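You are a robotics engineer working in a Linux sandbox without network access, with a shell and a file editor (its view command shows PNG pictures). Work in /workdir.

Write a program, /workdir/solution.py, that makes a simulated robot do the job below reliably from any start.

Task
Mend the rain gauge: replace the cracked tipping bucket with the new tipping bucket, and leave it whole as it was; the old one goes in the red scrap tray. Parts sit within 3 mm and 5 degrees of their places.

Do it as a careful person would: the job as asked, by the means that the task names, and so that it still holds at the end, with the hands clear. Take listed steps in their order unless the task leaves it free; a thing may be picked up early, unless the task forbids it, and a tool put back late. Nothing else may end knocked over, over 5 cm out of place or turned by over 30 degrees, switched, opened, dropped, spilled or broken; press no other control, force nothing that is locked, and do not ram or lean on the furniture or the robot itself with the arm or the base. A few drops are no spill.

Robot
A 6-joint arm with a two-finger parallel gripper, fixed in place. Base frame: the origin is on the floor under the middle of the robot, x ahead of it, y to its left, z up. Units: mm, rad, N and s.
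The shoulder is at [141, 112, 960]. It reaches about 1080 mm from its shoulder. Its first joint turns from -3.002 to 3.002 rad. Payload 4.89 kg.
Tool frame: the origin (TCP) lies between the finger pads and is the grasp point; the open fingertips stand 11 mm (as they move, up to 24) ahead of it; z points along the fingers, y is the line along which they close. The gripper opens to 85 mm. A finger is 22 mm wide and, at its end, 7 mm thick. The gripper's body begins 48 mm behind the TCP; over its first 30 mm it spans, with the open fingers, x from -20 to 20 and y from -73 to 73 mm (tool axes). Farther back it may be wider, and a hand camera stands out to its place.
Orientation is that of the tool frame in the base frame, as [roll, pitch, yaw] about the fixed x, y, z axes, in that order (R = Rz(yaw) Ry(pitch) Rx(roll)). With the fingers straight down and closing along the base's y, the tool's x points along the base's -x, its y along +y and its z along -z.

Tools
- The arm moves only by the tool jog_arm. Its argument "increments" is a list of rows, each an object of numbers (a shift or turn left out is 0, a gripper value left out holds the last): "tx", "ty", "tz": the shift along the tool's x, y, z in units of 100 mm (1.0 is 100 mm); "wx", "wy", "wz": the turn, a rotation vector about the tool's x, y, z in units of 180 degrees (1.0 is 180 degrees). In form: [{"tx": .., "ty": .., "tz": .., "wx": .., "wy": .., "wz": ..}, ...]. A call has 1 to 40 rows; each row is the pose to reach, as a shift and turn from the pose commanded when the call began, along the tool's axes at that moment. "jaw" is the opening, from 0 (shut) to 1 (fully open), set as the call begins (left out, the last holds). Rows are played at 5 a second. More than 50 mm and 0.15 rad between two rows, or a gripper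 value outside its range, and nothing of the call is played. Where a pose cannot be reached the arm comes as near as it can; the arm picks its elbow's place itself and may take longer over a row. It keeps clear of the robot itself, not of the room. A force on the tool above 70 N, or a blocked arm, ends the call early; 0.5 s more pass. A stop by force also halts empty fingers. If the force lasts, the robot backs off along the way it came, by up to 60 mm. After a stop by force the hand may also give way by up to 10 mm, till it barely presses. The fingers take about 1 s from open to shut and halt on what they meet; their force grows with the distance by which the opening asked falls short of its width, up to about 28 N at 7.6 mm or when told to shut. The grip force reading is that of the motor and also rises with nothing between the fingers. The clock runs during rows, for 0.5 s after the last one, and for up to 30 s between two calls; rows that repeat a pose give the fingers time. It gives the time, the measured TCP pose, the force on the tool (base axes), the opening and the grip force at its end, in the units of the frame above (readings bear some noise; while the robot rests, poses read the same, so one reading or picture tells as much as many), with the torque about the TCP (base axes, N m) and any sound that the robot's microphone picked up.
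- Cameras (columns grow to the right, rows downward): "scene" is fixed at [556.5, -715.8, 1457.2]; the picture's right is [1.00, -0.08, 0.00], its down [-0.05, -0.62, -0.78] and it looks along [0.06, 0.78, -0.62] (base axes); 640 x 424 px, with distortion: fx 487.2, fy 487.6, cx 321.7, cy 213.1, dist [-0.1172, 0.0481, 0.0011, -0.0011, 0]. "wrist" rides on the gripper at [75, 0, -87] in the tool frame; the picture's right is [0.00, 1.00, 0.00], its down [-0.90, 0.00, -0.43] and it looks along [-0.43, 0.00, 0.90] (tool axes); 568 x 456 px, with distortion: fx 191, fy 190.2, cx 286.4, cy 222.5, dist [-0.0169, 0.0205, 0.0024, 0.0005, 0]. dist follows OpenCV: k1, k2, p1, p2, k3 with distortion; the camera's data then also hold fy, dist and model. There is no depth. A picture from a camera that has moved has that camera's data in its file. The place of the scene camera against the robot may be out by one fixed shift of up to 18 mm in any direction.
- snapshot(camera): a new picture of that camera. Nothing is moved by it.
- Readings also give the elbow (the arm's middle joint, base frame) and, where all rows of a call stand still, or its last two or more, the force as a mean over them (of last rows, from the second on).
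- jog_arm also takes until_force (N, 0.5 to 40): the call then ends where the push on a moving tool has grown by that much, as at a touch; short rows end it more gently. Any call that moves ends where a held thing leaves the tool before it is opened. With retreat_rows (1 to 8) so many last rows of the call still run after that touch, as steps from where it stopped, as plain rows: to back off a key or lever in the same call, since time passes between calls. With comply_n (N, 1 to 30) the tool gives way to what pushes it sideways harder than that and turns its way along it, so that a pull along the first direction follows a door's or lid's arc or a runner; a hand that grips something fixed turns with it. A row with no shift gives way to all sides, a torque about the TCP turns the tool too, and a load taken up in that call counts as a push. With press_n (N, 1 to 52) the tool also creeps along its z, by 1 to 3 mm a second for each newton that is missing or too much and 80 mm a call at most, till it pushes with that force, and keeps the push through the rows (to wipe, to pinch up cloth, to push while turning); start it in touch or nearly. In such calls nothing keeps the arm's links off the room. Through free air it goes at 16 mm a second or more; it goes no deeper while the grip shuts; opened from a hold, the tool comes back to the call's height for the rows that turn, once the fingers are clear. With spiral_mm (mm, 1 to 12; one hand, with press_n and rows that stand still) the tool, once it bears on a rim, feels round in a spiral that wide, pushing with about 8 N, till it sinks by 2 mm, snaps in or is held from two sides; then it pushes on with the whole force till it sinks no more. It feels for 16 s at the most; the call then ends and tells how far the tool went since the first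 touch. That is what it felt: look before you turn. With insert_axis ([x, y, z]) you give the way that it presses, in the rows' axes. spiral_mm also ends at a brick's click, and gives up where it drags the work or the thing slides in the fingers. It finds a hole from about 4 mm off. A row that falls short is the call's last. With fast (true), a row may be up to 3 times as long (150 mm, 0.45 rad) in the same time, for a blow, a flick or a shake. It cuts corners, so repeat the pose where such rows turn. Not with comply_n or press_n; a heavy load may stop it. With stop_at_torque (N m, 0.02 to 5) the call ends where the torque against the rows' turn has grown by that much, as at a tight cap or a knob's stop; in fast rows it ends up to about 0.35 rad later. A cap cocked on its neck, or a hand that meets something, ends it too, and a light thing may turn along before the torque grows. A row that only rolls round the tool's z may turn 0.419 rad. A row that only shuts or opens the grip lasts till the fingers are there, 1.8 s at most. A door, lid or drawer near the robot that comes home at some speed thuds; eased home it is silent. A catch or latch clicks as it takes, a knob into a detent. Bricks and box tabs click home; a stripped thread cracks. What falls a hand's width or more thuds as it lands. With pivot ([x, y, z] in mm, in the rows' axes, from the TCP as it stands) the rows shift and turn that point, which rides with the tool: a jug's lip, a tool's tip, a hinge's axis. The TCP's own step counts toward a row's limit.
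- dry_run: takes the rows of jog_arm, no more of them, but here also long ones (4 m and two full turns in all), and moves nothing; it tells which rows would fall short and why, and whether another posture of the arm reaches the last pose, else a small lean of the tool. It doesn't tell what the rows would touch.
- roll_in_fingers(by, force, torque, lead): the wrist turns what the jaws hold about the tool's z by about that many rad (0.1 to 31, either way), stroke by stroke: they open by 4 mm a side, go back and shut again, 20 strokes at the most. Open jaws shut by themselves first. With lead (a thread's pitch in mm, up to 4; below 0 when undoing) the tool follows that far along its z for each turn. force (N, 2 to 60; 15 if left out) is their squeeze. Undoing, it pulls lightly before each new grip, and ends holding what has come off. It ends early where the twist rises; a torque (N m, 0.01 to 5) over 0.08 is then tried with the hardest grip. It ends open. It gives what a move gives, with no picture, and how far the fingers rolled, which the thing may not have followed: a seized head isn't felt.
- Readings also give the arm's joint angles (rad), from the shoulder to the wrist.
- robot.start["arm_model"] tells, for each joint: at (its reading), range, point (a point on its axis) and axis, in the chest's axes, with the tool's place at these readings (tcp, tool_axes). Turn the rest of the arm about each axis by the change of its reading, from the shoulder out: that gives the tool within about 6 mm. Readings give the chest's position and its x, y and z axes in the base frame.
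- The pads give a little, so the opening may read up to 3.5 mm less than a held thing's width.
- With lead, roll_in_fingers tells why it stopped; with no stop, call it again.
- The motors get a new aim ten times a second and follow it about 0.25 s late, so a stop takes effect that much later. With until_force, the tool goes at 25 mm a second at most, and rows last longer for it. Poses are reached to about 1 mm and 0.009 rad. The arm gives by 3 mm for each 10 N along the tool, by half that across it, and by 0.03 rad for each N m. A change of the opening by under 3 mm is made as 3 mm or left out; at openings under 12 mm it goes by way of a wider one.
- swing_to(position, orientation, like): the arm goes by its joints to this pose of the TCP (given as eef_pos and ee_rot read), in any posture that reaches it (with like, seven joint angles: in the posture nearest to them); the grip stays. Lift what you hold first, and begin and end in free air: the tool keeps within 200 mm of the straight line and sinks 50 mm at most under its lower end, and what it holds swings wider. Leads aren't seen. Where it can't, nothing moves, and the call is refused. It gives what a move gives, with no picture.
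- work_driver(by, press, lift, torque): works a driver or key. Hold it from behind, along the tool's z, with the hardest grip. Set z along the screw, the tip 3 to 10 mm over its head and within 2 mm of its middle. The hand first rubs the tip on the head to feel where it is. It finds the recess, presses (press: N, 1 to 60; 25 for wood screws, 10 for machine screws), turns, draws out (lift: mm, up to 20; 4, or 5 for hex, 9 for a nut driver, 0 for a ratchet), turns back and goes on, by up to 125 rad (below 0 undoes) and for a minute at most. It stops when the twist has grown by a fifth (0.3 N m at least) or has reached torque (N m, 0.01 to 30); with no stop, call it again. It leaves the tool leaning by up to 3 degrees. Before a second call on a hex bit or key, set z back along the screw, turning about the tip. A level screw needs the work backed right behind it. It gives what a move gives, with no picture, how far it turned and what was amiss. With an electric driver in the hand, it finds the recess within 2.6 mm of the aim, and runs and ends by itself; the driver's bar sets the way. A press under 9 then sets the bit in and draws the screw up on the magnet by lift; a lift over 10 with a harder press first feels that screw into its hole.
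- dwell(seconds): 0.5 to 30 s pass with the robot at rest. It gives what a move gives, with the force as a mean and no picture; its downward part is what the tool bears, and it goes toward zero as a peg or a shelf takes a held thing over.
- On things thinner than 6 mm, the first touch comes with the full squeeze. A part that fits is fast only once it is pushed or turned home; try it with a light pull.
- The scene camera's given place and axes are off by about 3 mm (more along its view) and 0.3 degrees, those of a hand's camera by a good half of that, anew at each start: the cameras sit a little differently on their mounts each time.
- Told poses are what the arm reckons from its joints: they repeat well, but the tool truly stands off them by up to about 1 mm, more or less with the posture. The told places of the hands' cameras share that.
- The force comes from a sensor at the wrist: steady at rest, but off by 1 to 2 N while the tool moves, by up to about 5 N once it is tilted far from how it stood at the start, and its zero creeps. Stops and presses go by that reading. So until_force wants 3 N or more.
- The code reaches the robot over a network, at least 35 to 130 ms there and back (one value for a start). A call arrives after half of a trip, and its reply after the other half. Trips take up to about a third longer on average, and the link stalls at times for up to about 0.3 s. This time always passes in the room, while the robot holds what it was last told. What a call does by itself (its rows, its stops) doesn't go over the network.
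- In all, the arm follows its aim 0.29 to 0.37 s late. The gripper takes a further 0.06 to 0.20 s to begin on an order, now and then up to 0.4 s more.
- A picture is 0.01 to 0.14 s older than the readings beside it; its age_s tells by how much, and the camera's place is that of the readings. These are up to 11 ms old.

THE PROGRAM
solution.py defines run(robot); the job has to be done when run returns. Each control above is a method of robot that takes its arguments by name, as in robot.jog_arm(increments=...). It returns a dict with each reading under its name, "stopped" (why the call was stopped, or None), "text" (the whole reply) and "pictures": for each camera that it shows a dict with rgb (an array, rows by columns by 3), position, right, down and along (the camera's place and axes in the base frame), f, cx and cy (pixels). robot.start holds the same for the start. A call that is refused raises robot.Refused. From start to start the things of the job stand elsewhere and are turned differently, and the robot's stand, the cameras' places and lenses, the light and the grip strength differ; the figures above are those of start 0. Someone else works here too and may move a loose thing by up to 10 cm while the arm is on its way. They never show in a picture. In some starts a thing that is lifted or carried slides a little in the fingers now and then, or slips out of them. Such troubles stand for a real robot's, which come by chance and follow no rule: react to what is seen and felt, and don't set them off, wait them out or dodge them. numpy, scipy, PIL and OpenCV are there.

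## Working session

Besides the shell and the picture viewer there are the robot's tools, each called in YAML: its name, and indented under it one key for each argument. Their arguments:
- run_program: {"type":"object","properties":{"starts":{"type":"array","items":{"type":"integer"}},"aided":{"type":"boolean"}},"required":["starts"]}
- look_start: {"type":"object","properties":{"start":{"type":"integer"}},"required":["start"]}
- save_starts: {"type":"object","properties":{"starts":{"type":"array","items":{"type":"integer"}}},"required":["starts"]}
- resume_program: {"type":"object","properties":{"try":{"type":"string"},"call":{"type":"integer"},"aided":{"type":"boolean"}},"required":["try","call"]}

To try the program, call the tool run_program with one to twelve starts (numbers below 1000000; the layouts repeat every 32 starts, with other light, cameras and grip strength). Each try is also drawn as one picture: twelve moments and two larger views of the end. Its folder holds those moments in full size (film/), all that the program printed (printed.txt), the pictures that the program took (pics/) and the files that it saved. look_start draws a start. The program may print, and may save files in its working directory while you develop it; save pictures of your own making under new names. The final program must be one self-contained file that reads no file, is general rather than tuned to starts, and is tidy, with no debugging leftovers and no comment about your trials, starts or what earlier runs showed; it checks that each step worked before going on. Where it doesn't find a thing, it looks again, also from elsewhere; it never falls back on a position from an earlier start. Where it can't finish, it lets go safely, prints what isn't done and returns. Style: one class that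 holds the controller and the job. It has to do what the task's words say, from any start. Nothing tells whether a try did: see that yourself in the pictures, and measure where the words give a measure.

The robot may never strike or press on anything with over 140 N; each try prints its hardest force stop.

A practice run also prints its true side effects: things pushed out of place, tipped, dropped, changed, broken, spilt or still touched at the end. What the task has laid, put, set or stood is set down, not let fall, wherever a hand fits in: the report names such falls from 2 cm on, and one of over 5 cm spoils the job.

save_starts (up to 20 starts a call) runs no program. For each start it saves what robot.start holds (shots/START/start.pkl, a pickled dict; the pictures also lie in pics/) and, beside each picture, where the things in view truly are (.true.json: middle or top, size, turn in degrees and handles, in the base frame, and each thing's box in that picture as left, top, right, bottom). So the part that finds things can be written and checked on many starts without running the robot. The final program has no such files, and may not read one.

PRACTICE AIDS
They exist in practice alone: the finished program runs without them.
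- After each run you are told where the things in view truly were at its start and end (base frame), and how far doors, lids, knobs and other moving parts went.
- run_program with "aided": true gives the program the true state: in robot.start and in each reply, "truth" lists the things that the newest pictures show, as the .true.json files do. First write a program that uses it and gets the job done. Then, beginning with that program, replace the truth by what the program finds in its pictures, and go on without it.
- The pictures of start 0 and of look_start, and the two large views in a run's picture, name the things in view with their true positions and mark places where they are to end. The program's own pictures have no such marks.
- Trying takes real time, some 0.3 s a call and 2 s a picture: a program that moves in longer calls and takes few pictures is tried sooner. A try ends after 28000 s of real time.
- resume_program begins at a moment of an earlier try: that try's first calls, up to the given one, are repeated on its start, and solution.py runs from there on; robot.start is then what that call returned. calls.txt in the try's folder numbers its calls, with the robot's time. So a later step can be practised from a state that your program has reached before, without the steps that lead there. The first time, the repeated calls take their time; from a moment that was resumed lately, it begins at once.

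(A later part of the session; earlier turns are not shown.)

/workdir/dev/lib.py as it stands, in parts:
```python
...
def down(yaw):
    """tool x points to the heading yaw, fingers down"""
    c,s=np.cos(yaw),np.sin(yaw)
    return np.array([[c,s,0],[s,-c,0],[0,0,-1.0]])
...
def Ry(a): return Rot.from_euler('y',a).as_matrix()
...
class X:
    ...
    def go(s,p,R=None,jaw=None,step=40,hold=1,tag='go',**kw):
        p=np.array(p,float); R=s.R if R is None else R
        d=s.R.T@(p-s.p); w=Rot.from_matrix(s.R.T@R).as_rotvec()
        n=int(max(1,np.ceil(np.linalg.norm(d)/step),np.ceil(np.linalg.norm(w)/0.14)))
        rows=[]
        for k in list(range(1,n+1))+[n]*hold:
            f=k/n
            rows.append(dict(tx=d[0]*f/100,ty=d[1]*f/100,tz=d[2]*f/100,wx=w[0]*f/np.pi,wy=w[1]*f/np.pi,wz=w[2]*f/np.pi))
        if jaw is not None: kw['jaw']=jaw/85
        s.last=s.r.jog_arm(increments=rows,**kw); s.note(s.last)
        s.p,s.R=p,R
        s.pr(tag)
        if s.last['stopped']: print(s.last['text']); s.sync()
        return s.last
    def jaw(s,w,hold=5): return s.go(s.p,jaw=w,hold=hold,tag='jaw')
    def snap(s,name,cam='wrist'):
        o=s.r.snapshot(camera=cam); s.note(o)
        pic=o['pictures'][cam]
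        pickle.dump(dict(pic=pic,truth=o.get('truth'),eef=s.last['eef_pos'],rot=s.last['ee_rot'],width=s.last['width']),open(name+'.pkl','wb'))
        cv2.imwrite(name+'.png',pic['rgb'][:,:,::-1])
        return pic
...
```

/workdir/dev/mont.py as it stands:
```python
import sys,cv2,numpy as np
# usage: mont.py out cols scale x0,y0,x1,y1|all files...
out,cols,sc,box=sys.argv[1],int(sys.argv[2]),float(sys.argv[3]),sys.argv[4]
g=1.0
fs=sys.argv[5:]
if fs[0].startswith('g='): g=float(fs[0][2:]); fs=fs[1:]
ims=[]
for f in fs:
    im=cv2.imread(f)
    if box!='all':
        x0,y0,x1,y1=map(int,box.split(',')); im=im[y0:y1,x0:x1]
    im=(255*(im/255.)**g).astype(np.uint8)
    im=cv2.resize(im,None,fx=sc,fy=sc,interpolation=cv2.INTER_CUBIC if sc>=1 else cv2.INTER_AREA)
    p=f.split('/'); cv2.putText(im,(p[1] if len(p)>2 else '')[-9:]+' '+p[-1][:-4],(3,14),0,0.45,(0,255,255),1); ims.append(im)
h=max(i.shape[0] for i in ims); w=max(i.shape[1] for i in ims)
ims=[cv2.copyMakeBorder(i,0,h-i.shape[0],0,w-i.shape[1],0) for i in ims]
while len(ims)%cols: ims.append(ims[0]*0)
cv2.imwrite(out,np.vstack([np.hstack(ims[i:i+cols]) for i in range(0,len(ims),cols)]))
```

View /tmp/v.png

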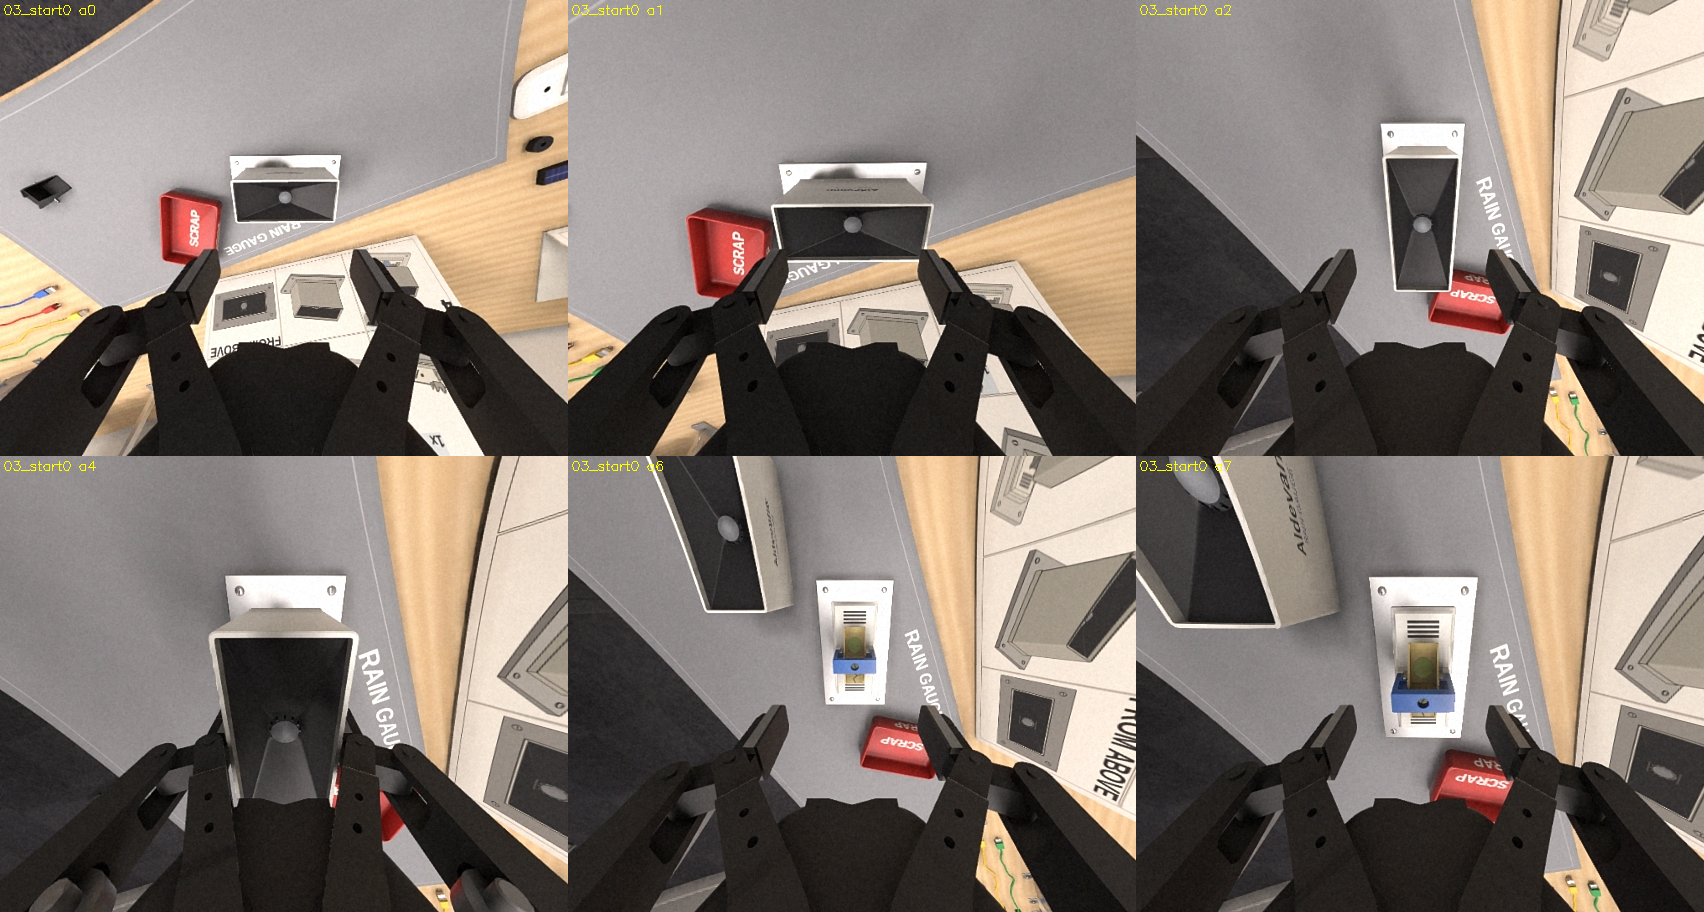

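View /tmp/v2.png

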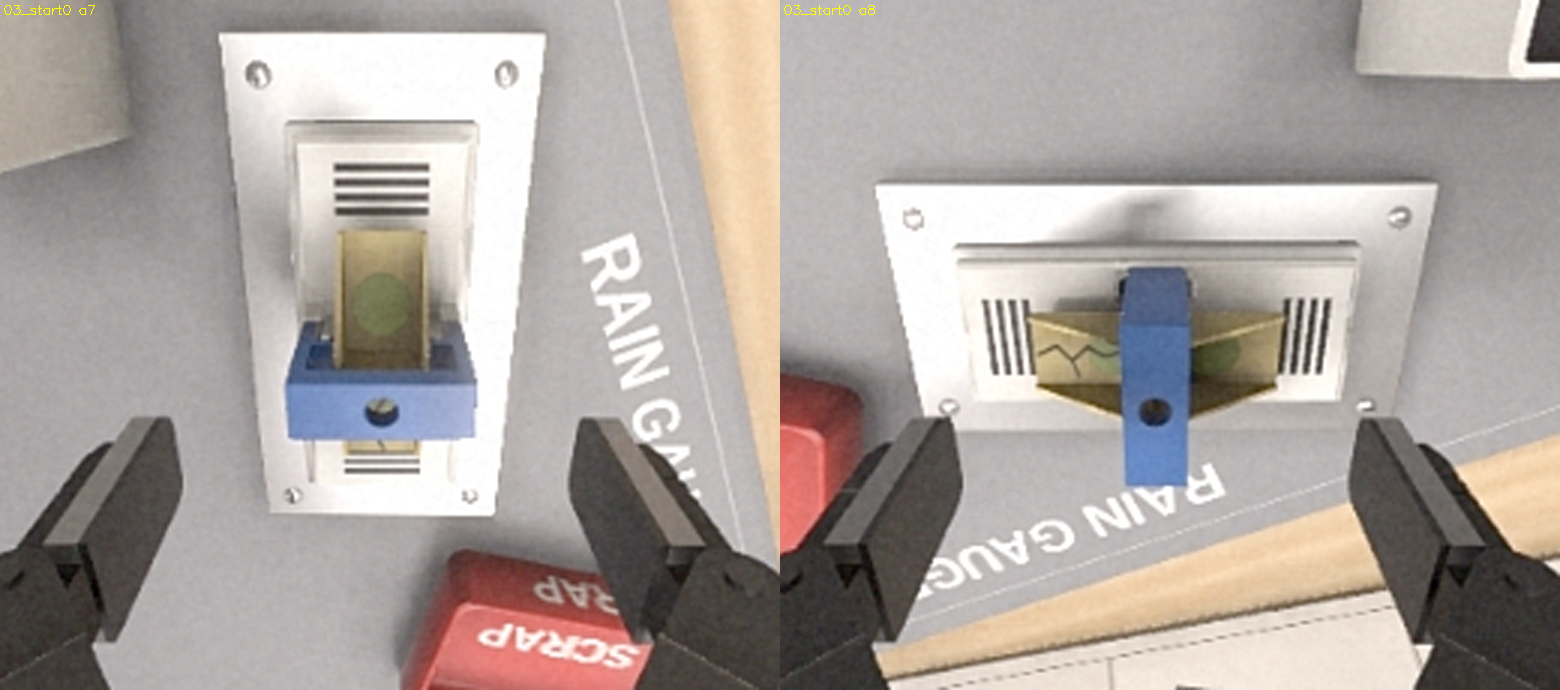

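```bash
cd /workdir; tail -4 runs/003_start0/calls.txt | cut -c1-200
cat > dev/e2.py <<'E'
def look(x,target,head,tilt,dist,name):
    """camera on the side 'head' of target, tool tilted by tilt so that the camera looks more level"""
    R=down(head)@Ry(-tilt)
    cam=np.array([75,0,-87.]); al=np.array([-0.4327,0,0.9016])
    p=target-R@(cam+al*dist)
    print('tcp',p)
    x.go(p,R); x.snap(name)
def run(robot):
    print(robot.start.keys())
    x=X(robot)
    c=np.array([607,126,770.]); h=np.radians(-69)
    x.go([c[0],c[1],860],down(h-np.pi/2))
    x.go([c[0],c[1],860],down(h-np.pi))
    x.go([c[0],c[1],792],until_force=8); x.snap('b0')
    x.jaw(0); x.snap('b1')
    for k in range(6):
        x.go(x.p+[0,0,2],step=1,tag='lift')
    x.go(x.p+[0,0,50],step=10,tag='lift'); x.snap('b2'); x.snap('b2s','scene')
    print(x.truth['pivot clip'])
    q=np.array([560,0,x.p[2]])
    x.go(q)
    x.go([q[0],q[1],765],until_force=4,step=5)
    x.jaw(85)
    x.go([q[0],q[1],850]); x.snap('b3')
    print(x.truth['pivot clip'])
    x.go([c[0],c[1],850]); 
    x.go([c[0],c[1],800]); x.snap('b4')
    x.go([c[0],c[1],800],down(h-np.pi*3/4)); x.snap('b5')
    x.go([c[0],c[1],800],down(h-np.pi/2)); x.snap('b6')
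    x.go([c[0],c[1],820],down(h-np.pi/2))
    b=np.array([759,-230,750.]); bh=np.radians(-40)
    x.go([b[0],b[1],820],down(bh-np.pi/2))
    x.go([b[0],b[1],765],down(bh-np.pi/2)); x.snap('b7')
    x.go([b[0],b[1],780],down(bh-np.pi*3/4)); x.snap('b8')
    x.go([b[0],b[1],765],down(bh-np.pi)); x.snap('b9')
    x.go([b[0],b[1],820])
    x.go([q[0],q[1],820])
    x.go([q[0],q[1],795],down(h-np.pi*3/4)); x.snap('b10')
    x.go([q[0],q[1],820])
E
cat dev/lib.py dev/e2.py > solution.py
```

```text
25 38.0 s snapshot
26 41.3 s jog_arm
27 41.5 s snapshot
28 41.6 s snapshot
```

resume_program:
  try: "003_start0"
  call: 28
  aided: true

```text
start 0: the program ran to its end; ended at 98 s after 40 calls; force stops 0; side effects: none; picture: runs/004_start0/film.png
truly, at the start (base frame, mm): rain gauge base middle [607.0, 126.0, 757.0], turned -69.0 degrees; new tipping bucket middle [759.0, -230.0, 749.0], turned -40.0 degrees; funnel cover middle [607.0, 126.0, 794.0], turned -69.0 degrees; scrap top [742.0, 1.0, 742.0], turned -173.0 degrees; grey kit board middle [617.0, 16.0, 734.0], turned -45.0 degrees; red scrap tray middle [742.0, 1.0, 753.0], turned -173.0 degrees
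truly, at the end (base frame, mm): rain gauge base middle [607.0, 126.0, 757.0], turned -69.0 degrees; new tipping bucket middle [759.0, -230.0, 749.0], turned -40.0 degrees; pivot clip middle [560.0, 0.0, 759.0], turned -69.0 degrees; funnel cover middle [470.0, 200.0, 778.0], turned -69.0 degrees; cracked tipping bucket middle [606.0, 126.0, 779.0], turned -69.0 degrees; scrap top [742.0, 1.0, 742.0], turned -173.0 degrees; grey kit board middle [617.0, 16.0, 734.0], turned -45.0 degrees; red scrap tray middle [742.0, 1.0, 753.0], turned -173.0 degrees; leaflet middle [814.0, 277.0, 863.0], turned -54.0 degrees
ol got
jaw: t=71.9 pos=[560.1, 0.7, 770.1] err=[0.  0.1 0. ] rerr=[0. 0. 0.] F=[0.1, -0.1, 0.4] T=[-0.01, 0.02, 0.03] w=85.2 g=0.0 stop=None pics=[] []
go: t=73.2 pos=[559.7, -0.1, 850.0] err=[-0.3 -0.1  0. ] rerr=[0. 0. 0.] F=[0.1, -0.1, -0.2] T=[-0.01, 0.01, -0.02] w=85.2 g=0.1 stop=None pics=[] []
{'name': 'pivot clip', 'centre': [560.0, 0.0, 759.0], 'size': [16.0, 46.0, 42.0], 'yaw': -69.0, 'tilt': 0, 'foot_top_z': [738.0, 780.0]}
go: t=75.1 pos=[606.9, 126.3, 849.6] err=[-0.1  0.3 -0.4] rerr=[0. 0. 0.] F=[-0.4, -0.2, -0.1] T=[0.03, -0.05, -0.02] w=85.2 g=0.1 stop=None pics=[] []
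go: t=76.5 pos=[607.2, 126.2, 800.0] err=[0.2 0.2 0. ] rerr=[ 0.001  0.    -0.   ] F=[-0.7, 0.1, 0.1] T=[-0.04, -0.1, 0.01] w=85.2 g=0.0 stop=None pics=[] []
go: t=78.7 pos=[607.1, 126.2, 800.2] err=[0.1 0.2 0.2] rerr=[0.004 0.    0.003] F=[-0.1, -0.2, 0.1] T=[0.03, -0.01, 0.01] w=85.2 g=0.1 stop=None pics=[] []
go: t=81.1 pos=[607.1, 126.2, 800.2] err=[0.1 0.2 0.2] rerr=[0.003 0.001 0.   ] F=[-0.2, -0.3, 0.3] T=[0.02, -0.06, -0.01] w=85.2 g=0.0 stop=None pics=[] []
go: t=82.3 pos=[607.1, 126.3, 820.5] err=[0.1 0.3 0.5] rerr=[ 0.003  0.001 -0.002] F=[0.2, -0.3, -0.1] T=[0.03, 0.03, -0.01] w=85.2 g=0.1 stop=None pics=[] []
go: t=85.3 pos=[759.1, -230.4, 820.1] err=[ 0.1 -0.4  0.1] rerr=[ 0.004  0.001 -0.   ] F=[-0.4, 0.1, 0.2] T=[-0.03, -0.04, 0.02] w=85.2 g=0.0 stop=None pics=[] []
go: t=86.7 pos=[759.1, -230.4, 765.4] err=[ 0.1 -0.4  0.4] rerr=[ 0.004  0.001 -0.   ] F=[0.3, -0.3, 0.4] T=[-0.01, 0.04, 0.01] w=85.2 g=0.0 stop=None pics=[] []
go: t=89.0 pos=[759.4, -230.1, 780.6] err=[ 0.4 -0.1  0.6] rerr=[ 0.002 -0.003  0.   ] F=[-0.2, -0.4, -0.5] T=[0.06, -0.03, -0.01] w=85.2 g=0.2 stop=None pics=[] []
go: t=91.3 pos=[759.3, -230.0, 765.0] err=[0.3 0.  0. ] rerr=[ 0.001 -0.004  0.001] F=[0.0, -0.2, 0.1] T=[0.0, -0.03, 0.0] w=85.2 g=0.1 stop=None pics=[] []
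go: t=92.8 pos=[759.0, -229.9, 820.4] err=[0.  0.1 0.4] rerr=[ 0.    -0.     0.002] F=[0.0, 0.0, 0.0] T=[0.0, -0.02, 0.0] w=85.2 g=0.0 stop=None pics=[] []
go: t=95.3 pos=[559.7, -0.1, 820.2] err=[-0.3 -0.1  0.2] rerr=[ 0.    -0.     0.002] F=[0.2, 0.0, -0.1] T=[0.0, 0.04, 0.02] w=85.2 g=0.1 stop=None pics=[] []
go: t=96.7 pos=[560.0, -0.4, 795.3] err=[ 0.  -0.4  0.3] rerr=[ 0.     0.002 -0.005] F=[-0.2, -0.1, 0.4] T=[0.0, -0.05, 0.01] w=85.2 g=0.0 stop=None pics=[] []
go: t=98.0 pos=[560.1, -0.2, 820.4] err=[ 0.1 -0.2  0.4] rerr=[0.    0.002 0.003] F=[-0.1, -0.1, -0.4] T=[-0.01, 0.01, 0.0] w=85.2 g=0.1 stop=None pics=[] []
```

```bash
cd /workdir; R=runs/004_start0; cut -c1-200 $R/printed.txt | head -16;  python3 dev/mont.py /tmp/v.png 3 2.6 180,130,400,330 g=1.2 $R/b1.png $R/b2.png $R/b10.png $R/b4.png $R/b5.png $R/b6.png;  python3 dev/mont.py /tmp/v2.png 3 3 200,150,380,300 g=0.45 $R/b7.png $R/b8.png $R/b9.png
```

```text
dict_keys(['stopped', 'text', 'time_s', 'eef_pos', 'ee_rot', 'contact_force', 'ft_torque', 'width', 'grasp_force', 'joint angles', 'elbow', 'chest position', 'chest axes', 'taken', 'truth', 'pictures'
go: t=42.8 pos=[606.6, 127.0, 860.7] err=[-0.4  1.   0.7] rerr=[-0.003 -0.001 -0.002] F=[-0.1, -0.1, -0.2] T=[0.01, -0.01, -0.01] w=85.2 g=0.1 stop=None pics=[] []
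go: t=46.1 pos=[606.6, 126.7, 860.5] err=[-0.4  0.7  0.5] rerr=[ 0.003 -0.003  0.002] F=[-0.2, -0.1, 0.3] T=[0.0, -0.03, 0.01] w=85.2 g=0.1 stop=None pics=[] []
go: t=49.8 pos=[606.9, 126.6, 792.3] err=[-0.1  0.6  0.3] rerr=[ 0.003 -0.003  0.002] F=[0.0, -0.2, -0.2] T=[-0.01, -0.02, 0.01] w=85.2 g=0.0 stop=None pics=[] []
jaw: t=52.7 pos=[607.3, 126.8, 792.7] err=[0.3 0.8 0.7] rerr=[ 0.004 -0.004  0.004] F=[3.3, -0.1, 0.3] T=[-0.01, -0.04, 0.03] w=46.0 g=27.1 stop=None pics=[] []
lift: t=54.2 pos=[607.3, 126.8, 792.7] err=[ 0.3  0.8 -1.3] rerr=[ 0.004 -0.004  0.004] F=[4.2, 0.2, -2.6] T=[-0.05, -0.03, 0.04] w=46.0 g=27.1 stop=None pics=[] []
lift: t=55.5 pos=[606.4, 126.8, 796.0] err=[-0.6  0.8  0. ] rerr=[ 0.004 -0.002  0.002] F=[-0.2, 0.0, 0.0] T=[-0.01, -0.04, 0.0] w=46.0 g=27.6 stop=None pics=[] []
lift: t=56.9 pos=[606.6, 126.8, 798.2] err=[-0.4  0.8  0.2] rerr=[ 0.004 -0.002  0.002] F=[0.0, 0.1, 0.1] T=[-0.03, 0.0, 0.0] w=46.0 g=27.4 stop=None pics=[] []
lift: t=58.2 pos=[606.4, 126.9, 800.3] err=[-0.6  0.9  0.3] rerr=[ 0.004 -0.002  0.002] F=[0.0, 0.1, -0.8] T=[0.01, -0.01, -0.01] w=46.0 g=27.2 stop=None pics=[] []
lift: t=59.5 pos=[606.2, 126.8, 802.2] err=[-0.8  0.8  0.2] rerr=[ 0.004 -0.002  0.002] F=[0.0, -0.3, -0.6] T=[0.02, -0.02, 0.02] w=46.0 g=27.9 stop=None pics=[] []
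lift: t=60.9 pos=[606.1, 126.8, 804.6] err=[-0.9  0.8  0.6] rerr=[ 0.004 -0.002  0.002] F=[0.0, -0.1, -0.3] T=[0.0, 0.01, -0.01] w=46.0 g=27.7 stop=None pics=[] []
lift: t=62.8 pos=[606.6, 126.9, 854.2] err=[-0.4  0.9  0.2] rerr=[ 0.004 -0.002  0.002] F=[-0.4, 0.1, -0.1] T=[-0.05, -0.06, 0.0] w=46.0 g=27.5 stop=None pics=[] []
{'name': 'pivot clip', 'centre': [606.0, 126.0, 843.0], 'size': [16.0, 46.0, 42.0], 'yaw': -69.0, 'tilt': 0, 'foot_top_z': [822.0, 864.0]}
go: t=64.9 pos=[559.6, 0.3, 853.8] err=[-0.4  0.3 -0.2] rerr=[ 0.003 -0.003  0.002] F=[0.2, -0.2, -0.1] T=[0.0, 0.03, -0.01] w=46.0 g=26.8 stop=None pics=[] []
go: t=69.4 pos=[560.1, 0.6, 770.1] err=[0.1 0.6 5.1] rerr=[ 0.003 -0.003  0.002] F=[0.0, -0.4, 0.7] T=[0.02, 0.0, 0.02] w=46.0 g=28.0 stop=stopped in row 19: the force on the tool changed by as much a
time_s: 69.4
```

View /tmp/v.png

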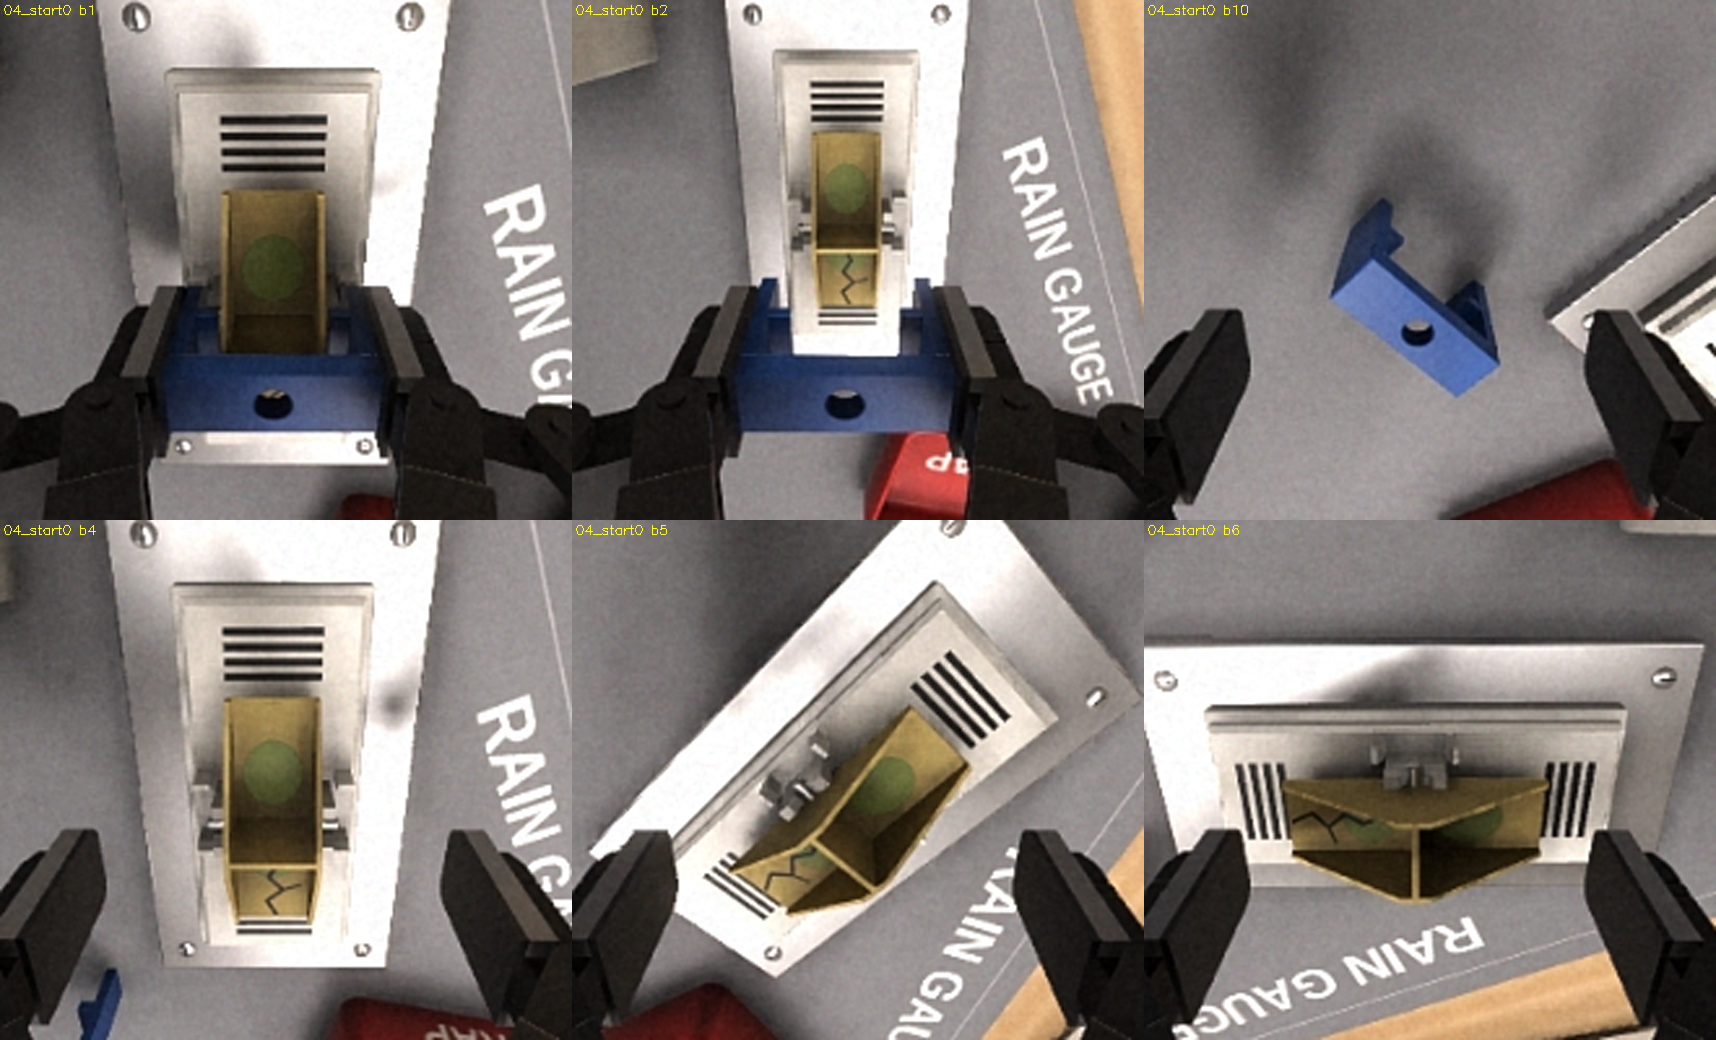

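View /tmp/v2.png

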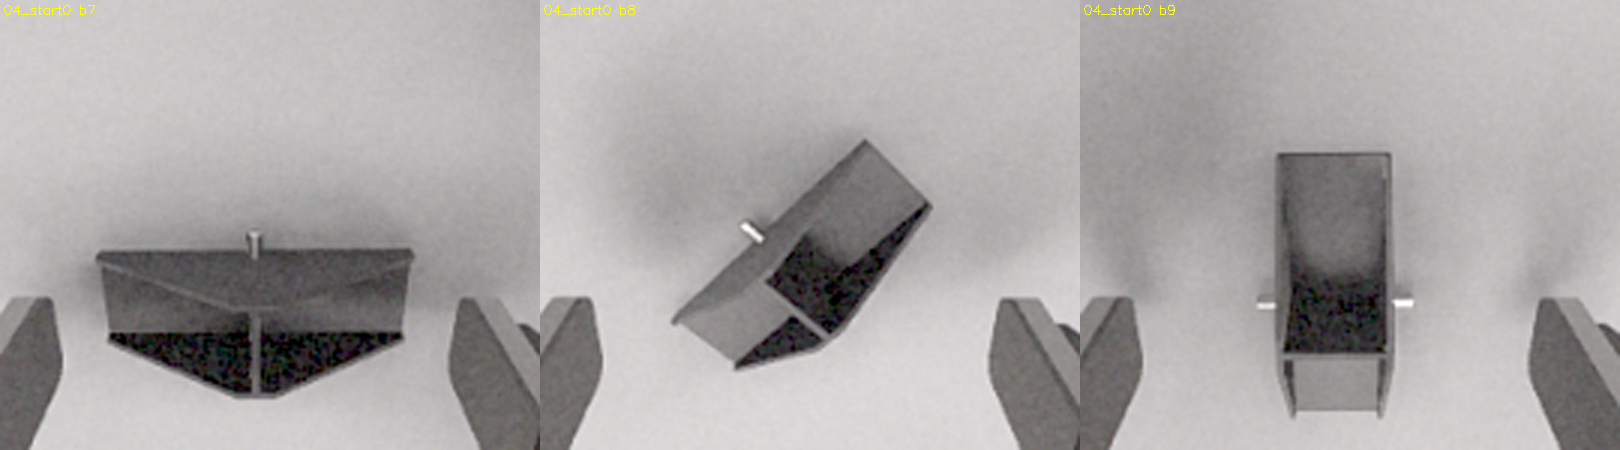

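```bash
cd /workdir
cat > dev/e3.py <<'E'
def run(robot):
    x=X(robot)
    c=np.array([607,126,770.]); h=np.radians(-69)
    x.go([c[0],c[1],850],down(h-np.pi),jaw=48)
    x.go([c[0],c[1],802],until_force=8); x.snap('c0')
    x.jaw(0); x.snap('c1')
    for k in range(3):
        x.go(x.p+[0,0,3],step=1,tag='lift')
    x.go(x.p+[0,0,50],step=10,tag='lift'); x.snap('c2'); x.snap('c2s','scene')
    print(x.truth['cracked tipping bucket'])
    q=np.array([742,1,x.p[2]])
    x.go(q,down(np.radians(-173)))
    x.go([q[0],q[1],770],until_force=4,step=5)
    x.jaw(45)
    x.go([q[0],q[1],850]); x.snap('c3')
    print(x.truth['cracked tipping bucket'])
    x.go([c[0],c[1],850],down(h-np.pi),jaw=85); 
    x.go([c[0],c[1],785]); x.snap('c4')
    x.go([c[0],c[1],795]); 
    x.go([c[0],c[1],795],down(h-np.pi*3/4)); x.snap('c5')
    x.go([c[0],c[1],795],down(h-np.pi/2)); x.go([c[0],c[1],780]);x.snap('c6')
    x.go([c[0],c[1],830])
    # side view, tool tilted
    R=down(h-np.pi/2)@Ry(-np.radians(35))
    cam=np.array([75,0,-87.]); al=np.array([-0.4327,0,0.9016])
    p=np.array([c[0],c[1],800.])
    x.go(p+[0,0,30],R); x.go(p,R); x.snap('c7')
    x.go(p+[0,0,30],R); x.go([c[0],c[1],830],down(h-np.pi/2))
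    b=np.array([759,-230,750.]); bh=np.radians(-40)
    x.go([b[0],b[1],830],down(bh-np.pi),jaw=50)
    x.go([b[0],b[1],772],until_force=8); 
    x.jaw(0); x.snap('c8')
    x.go([b[0],b[1],840]); x.snap('c9')
    print(x.truth['new tipping bucket'])
    x.go([c[0],c[1],840],down(h-np.pi))
    x.go([c[0],c[1],815]); x.snap('c10')
E
cat dev/lib.py dev/e3.py > solution.py
```

```text
(no output)
```

resume_program:
  try: "004_start0"
  call: 68
  aided: true

```text
start 0: the program ran to its end; ended at 158 s after 40 calls; force stops 0; side effects: rg bucket is still touched; picture: runs/005_start0/film.png
truly, at the start (base frame, mm): rain gauge base middle [607.0, 126.0, 757.0], turned -69.0 degrees; new tipping bucket middle [759.0, -230.0, 749.0], turned -40.0 degrees; funnel cover middle [607.0, 126.0, 794.0], turned -69.0 degrees; scrap top [742.0, 1.0, 742.0], turned -173.0 degrees; grey kit board middle [617.0, 16.0, 734.0], turned -45.0 degrees; red scrap tray middle [742.0, 1.0, 753.0], turned -173.0 degrees
truly, at the end (base frame, mm): rain gauge base middle [607.0, 126.0, 757.0], turned -69.0 degrees; new tipping bucket middle [607.0, 126.0, 792.0], turned -69.0 degrees; pivot clip middle [559.0, 0.0, 759.0], turned -69.0 degrees; funnel cover middle [470.0, 200.0, 778.0], turned -69.0 degrees; cracked tipping bucket middle [742.0, 1.0, 753.0], turned 7.0 degrees; scrap top [742.0, 1.0, 742.0], turned -173.0 degrees; grey kit board middle [617.0, 16.0, 734.0], turned -45.0 degrees; red scrap tray middle [742.0, 1.0, 753.0], turned -173.0 degrees; leaflet middle [814.0, 277.0, 863.0], turned -54.0 degrees; shield roof middle [351.0, 419.0, 738.0], turned -45.0 degrees; thumb nut middle [380.0, 494.0, 737.0], turned -45.0 degrees
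F=[0.1, 0.0, -0.2] T=[-0.01, 0.0, -0.03] w=84.8 g=0.0 stop=None pics=[] []
go: t=131.6 pos=[607.1, 126.7, 794.7] err=[ 0.1  0.7 -0.3] rerr=[ 0.001 -0.001 -0.002] F=[-0.1, 0.2, -0.1] T=[-0.05, -0.02, 0.01] w=84.8 g=0.0 stop=None pics=[] []
go: t=133.9 pos=[607.1, 126.7, 794.7] err=[ 0.1  0.7 -0.3] rerr=[ 0.001  0.001 -0.003] F=[-0.2, 0.0, 0.2] T=[-0.01, -0.02, 0.01] w=84.8 g=0.1 stop=None pics=[] []
go: t=135.1 pos=[607.2, 126.6, 779.7] err=[ 0.2  0.6 -0.3] rerr=[ 0.001  0.001 -0.005] F=[0.0, 0.0, 0.2] T=[-0.01, 0.01, 0.0] w=84.8 g=0.1 stop=None pics=[] []
go: t=136.6 pos=[607.3, 126.6, 829.3] err=[ 0.3  0.6 -0.7] rerr=[ 0.001  0.001 -0.005] F=[-0.2, -0.3, -0.4] T=[0.03, -0.06, 0.0] w=84.8 g=0.1 stop=None pics=[] []
go: t=138.5 pos=[607.5, 126.9, 829.9] err=[ 0.5  0.9 -0.1] rerr=[-0.001  0.004 -0.005] F=[-0.6, -0.9, 0.2] T=[0.09, -0.06, 0.09] w=84.8 g=0.0 stop=None pics=[] []
go: t=139.7 pos=[607.7, 126.9, 799.5] err=[ 0.7  0.9 -0.5] rerr=[-0.     0.004 -0.004] F=[-0.2, -0.5, 0.7] T=[0.04, 0.03, 0.09] w=84.8 g=0.0 stop=None pics=[] []
go: t=141.0 pos=[607.6, 126.9, 829.5] err=[ 0.6  0.9 -0.5] rerr=[-0.     0.004 -0.004] F=[-0.4, -0.7, 0.2] T=[0.05, -0.04, 0.1] w=84.8 g=0.0 stop=None pics=[] []
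go: t=142.9 pos=[607.8, 126.9, 829.9] err=[ 0.8  0.9 -0.1] rerr=[-0.004  0.001 -0.005] F=[-0.3, -0.1, -0.3] T=[0.01, -0.06, -0.02] w=84.8 g=0.0 stop=None pics=[] []
go: t=145.9 pos=[758.0, -229.4, 830.2] err=[-1.   0.6  0.2] rerr=[-0.    -0.003 -0.001] F=[-0.2, 0.1, 0.2] T=[-0.04, 0.0, 0.01] w=49.9 g=0.1 stop=None pics=[] []
go: t=149.1 pos=[758.0, -229.3, 771.8] err=[-1.   0.7 -0.2] rerr=[-0.002 -0.002 -0.001] F=[0.1, -0.3, 1.0] T=[0.02, 0.01, 0.0] w=49.9 g=0.1 stop=None pics=[] []
jaw: t=151.7 pos=[758.0, -229.2, 772.0] err=[-1.   0.8  0. ] rerr=[-0.002 -0.002 -0.001] F=[0.1, -0.1, 1.3] T=[0.02, 0.03, 0.0] w=24.0 g=27.7 stop=None pics=[] []
go: t=153.2 pos=[758.2, -229.5, 840.3] err=[-0.8  0.5  0.3] rerr=[-0.002 -0.002 -0.001] F=[-0.6, -0.4, 0.1] T=[0.06, -0.07, 0.01] w=24.0 g=28.0 stop=None pics=[] []
{'name': 'new tipping bucket', 'centre': [759.0, -230.0, 818.0], 'size': [72.0, 37.0, 23.0], 'yaw': -40.0, 'tilt': 1, 'foot_top_z': [806.0, 830.0]}
go: t=156.4 pos=[607.4, 127.2, 839.4] err=[ 0.4  1.2 -0.6] rerr=[ 0.001 -0.001 -0.007] F=[0.1, -0.4, 0.1] T=[0.04, -0.01, 0.0] w=24.0 g=27.7 stop=None pics=[] []
go: t=157.6 pos=[607.4, 127.5, 814.5] err=[ 0.4  1.5 -0.5] rerr=[ 0.001 -0.001 -0.005] F=[-0.1, -0.5, 0.4] T=[0.06, 0.0, 0.02] w=24.0 g=28.0 stop=None pics=[] []
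```

```bash
cd /workdir; R=runs/005_start0; cut -c1-190 $R/printed.txt | head -9; tail -2 $R/calls.txt; python3 dev/mont.py /tmp/v.png 3 2.6 180,130,400,330 g=0.9 $R/c1.png $R/c4.png $R/c5.png $R/c6.png $R/c7.png $R/c10.png
```

```text
go: t=100.0 pos=[606.8, 126.9, 850.4] err=[-0.2  0.9  0.4] rerr=[-0.001  0.001  0.002] F=[0.1, -0.6, 0.0] T=[0.07, 0.02, 0.01] w=48.0 g=0.1 stop=None pics=[] []
go: t=102.9 pos=[607.0, 126.6, 802.5] err=[0.  0.6 0.5] rerr=[0.    0.002 0.004] F=[-0.1, -0.4, 0.4] T=[0.04, -0.02, 0.03] w=48.0 g=0.0 stop=None pics=[] []
jaw: t=105.6 pos=[607.1, 126.6, 802.5] err=[0.1 0.6 0.5] rerr=[ 0.001 -0.     0.004] F=[-0.1, -0.3, 0.3] T=[0.03, -0.02, 0.02] w=24.0 g=27.7 stop=None pics=[] []
lift: t=107.3 pos=[607.0, 126.7, 804.7] err=[ 0.   0.7 -0.3] rerr=[ 0.001 -0.     0.004] F=[-0.1, -0.1, 0.6] T=[0.03, -0.01, 0.03] w=24.0 g=27.4 stop=None pics=[] []
lift: t=108.8 pos=[606.9, 126.5, 807.6] err=[-0.1  0.5 -0.4] rerr=[ 0.001 -0.     0.004] F=[0.1, -0.3, 0.0] T=[0.0, 0.0, 0.0] w=24.0 g=28.2 stop=None pics=[] []
lift: t=110.3 pos=[607.1, 126.5, 811.0] err=[0.1 0.5 0. ] rerr=[ 0.001 -0.     0.004] F=[0.1, 0.0, -0.1] T=[-0.02, 0.0, 0.0] w=24.0 g=27.9 stop=None pics=[] []
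lift: t=112.3 pos=[607.5, 126.4, 861.2] err=[0.5 0.4 0.2] rerr=[ 0.001 -0.     0.004] F=[-0.3, -0.4, -0.5] T=[0.03, -0.06, 0.0] w=24.0 g=28.0 stop=None pics=[] []
{'name': 'cracked tipping bucket', 'centre': [607.0, 126.0, 839.0], 'size': [72.0, 37.0, 23.0], 'yaw': -69.0, 'tilt': 0, 'foot_top_z': [827.0, 850.0]}
go: t=115.6 pos=[741.8, 0.5, 861.7] err=[-0.2 -0.5  0.7] rerr=[-0.    -0.003 -0.005] F=[-0.4, -0.1, 0.0] T=[-0.01, -0.05, 0.0] w=24.0 g=27.9 stop=None pics=[] []
107 157.6 s jog_arm
108 157.7 s snapshot
```

View /tmp/v.png

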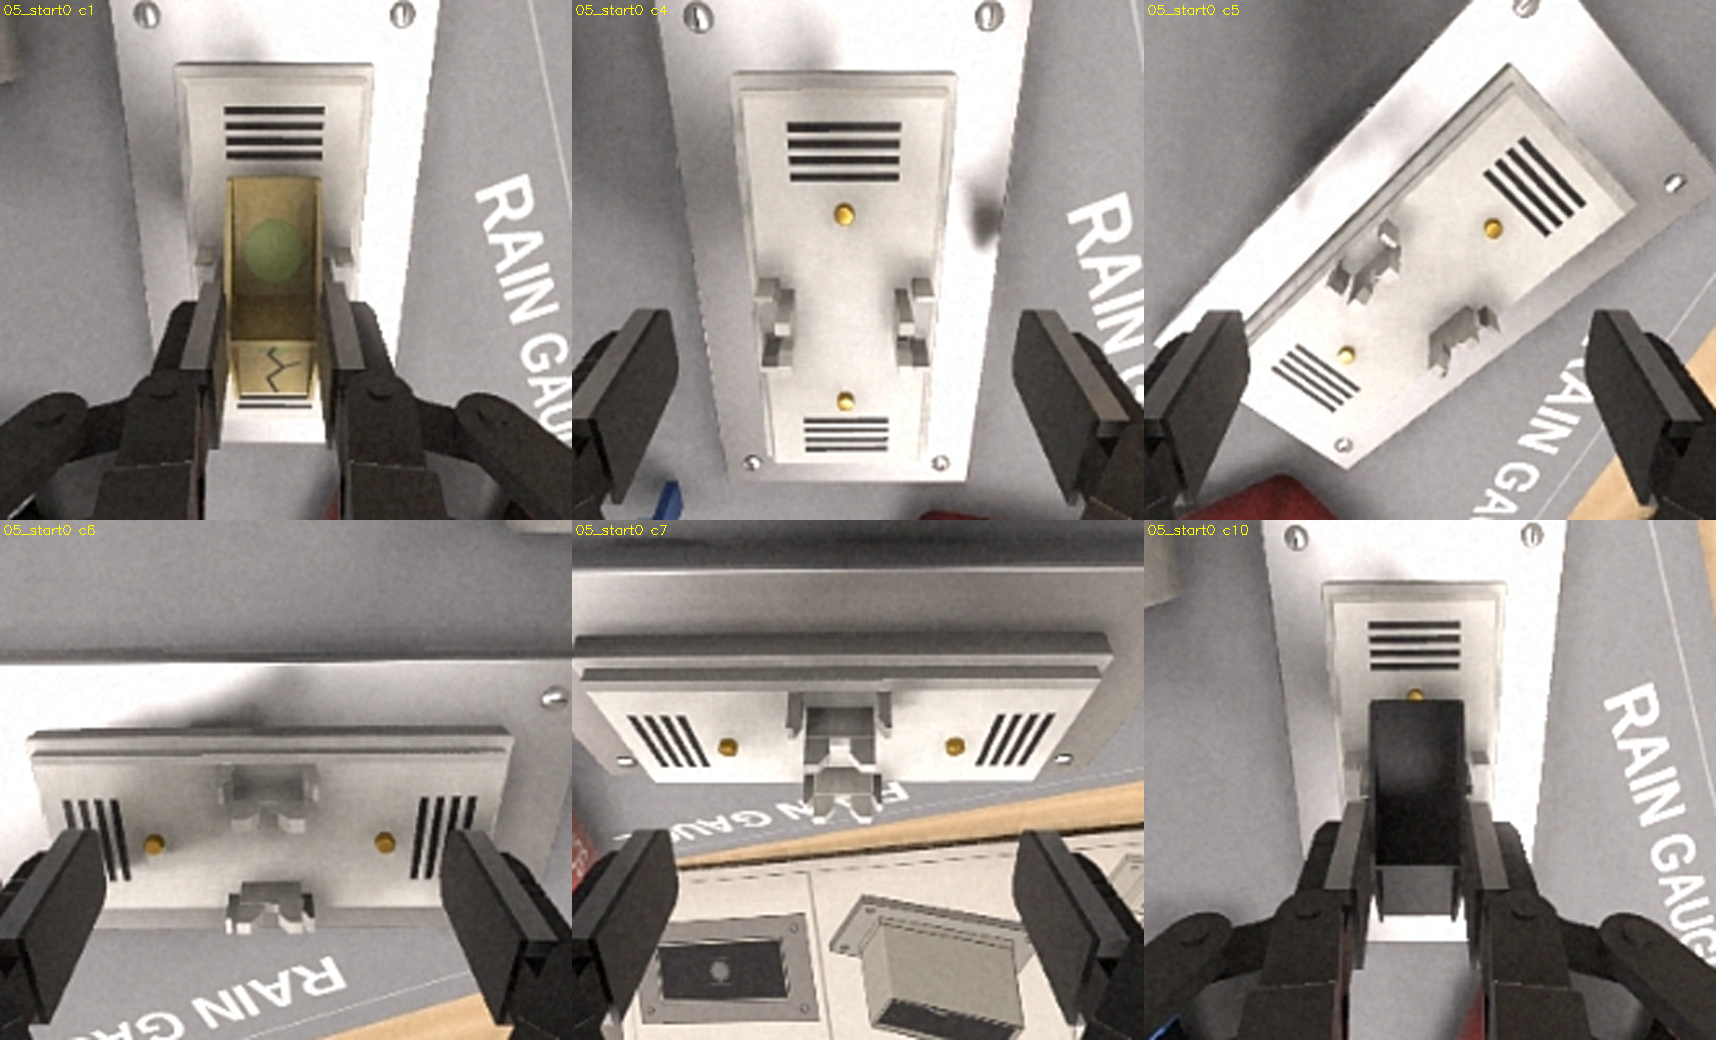

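```bash
cd /workdir
cat > dev/e4.py <<'E'
def run(robot):
    x=X(robot)
    c=np.array([607,126,770.]); h=np.radians(-69)
    x.go([c[0],c[1],812],down(h-np.pi))
    x.go([c[0],c[1],795],until_force=4,step=2); x.snap('d0')
    print(x.truth['new tipping bucket'])
    x.jaw(45); x.snap('d1')
    x.go([c[0],c[1],850]); x.snap('d2')
    print(x.truth['new tipping bucket'])
    q=np.array([559.5,0,850])
    x.go(q,jaw=70)
    x.go([q[0],q[1],770]); x.jaw(0)
    x.go(q)
    x.go([c[0],c[1],850]); x.snap('d3')
    print(x.truth['pivot clip'])
    x.go([c[0],c[1],815]); x.snap('d4')
    x.go([c[0],c[1],785],until_force=4,step=2); x.snap('d5')
    print(x.truth['pivot clip'])
    for k in range(5):
        o=x.go(x.p-[0,0,1.5],step=1.5,tag='push'); print(o['text'].split('chest axes')[1][50:])
    x.snap('d6');print(x.truth['pivot clip'])
    x.go([c[0],c[1],792])
    x.jaw(70)
    x.go([c[0],c[1],880]); x.snap('d7')
    print(x.truth['pivot clip'],x.truth['new tipping bucket'])
    q=np.array([470,200,880])
    x.go(q,jaw=85)
    x.go([q[0],q[1],796]); x.jaw(0)
    x.go(q)
    x.go([c[0],c[1],880]); x.snap('d8')
    x.go([c[0],c[1],830],until_force=4,step=5); x.snap('d9')
    x.go([c[0],c[1],805],until_force=4,step=2); x.snap('d10')
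    print(x.truth['funnel cover'])
    for k in range(5):
        o=x.go(x.p-[0,0,1.5],step=1.5,tag='push'); print(o['text'].split('chest axes')[1][50:])
    x.snap('d11');print(x.truth['funnel cover'])
    x.go([c[0],c[1],812])
    x.jaw(85)
    x.go([c[0],c[1],900]); x.snap('d12')
E
sed -i "s/if s.last\['stopped'\]: print(s.last\['text'\]); s.sync()/if s.last['stopped']: s.sync()/; s/stop={o\['stopped'\]} pics={list(o.get('pictures',{}))}\", .*/stop={(o['stopped'] or '')[:50]}\", o['text'].split('chest axes')[1].split('\\\\n')[1:] if not o['stopped'] else o['text'].split('chest axes')[1].split('\\\\n')[2:],[k for k in o if 'sound' in k])/" dev/lib.py; grep -n "stop=" dev/lib.py
cat dev/lib.py dev/e4.py > solution.py
```

```text
22:        print(f"{tag}: t={o['time_s']} pos={o['eef_pos']} err={np.round(np.array(o['eef_pos'])-s.p,1)} rerr={np.round(Rot.from_matrix(Rm@s.R.T).as_rotvec(),3)} F={o['contact_force']} T={o['ft_torque']} w={o['width']} g={o['grasp_force']} stop={(o['stopped'] or '')[:50]}", o['text'].split('chest axes')[1].split('\n')[1:] if not o['stopped'] else o['text'].split('chest axes')[1].split('\n')[2:],[k for k in o if 'sound' in k])
```

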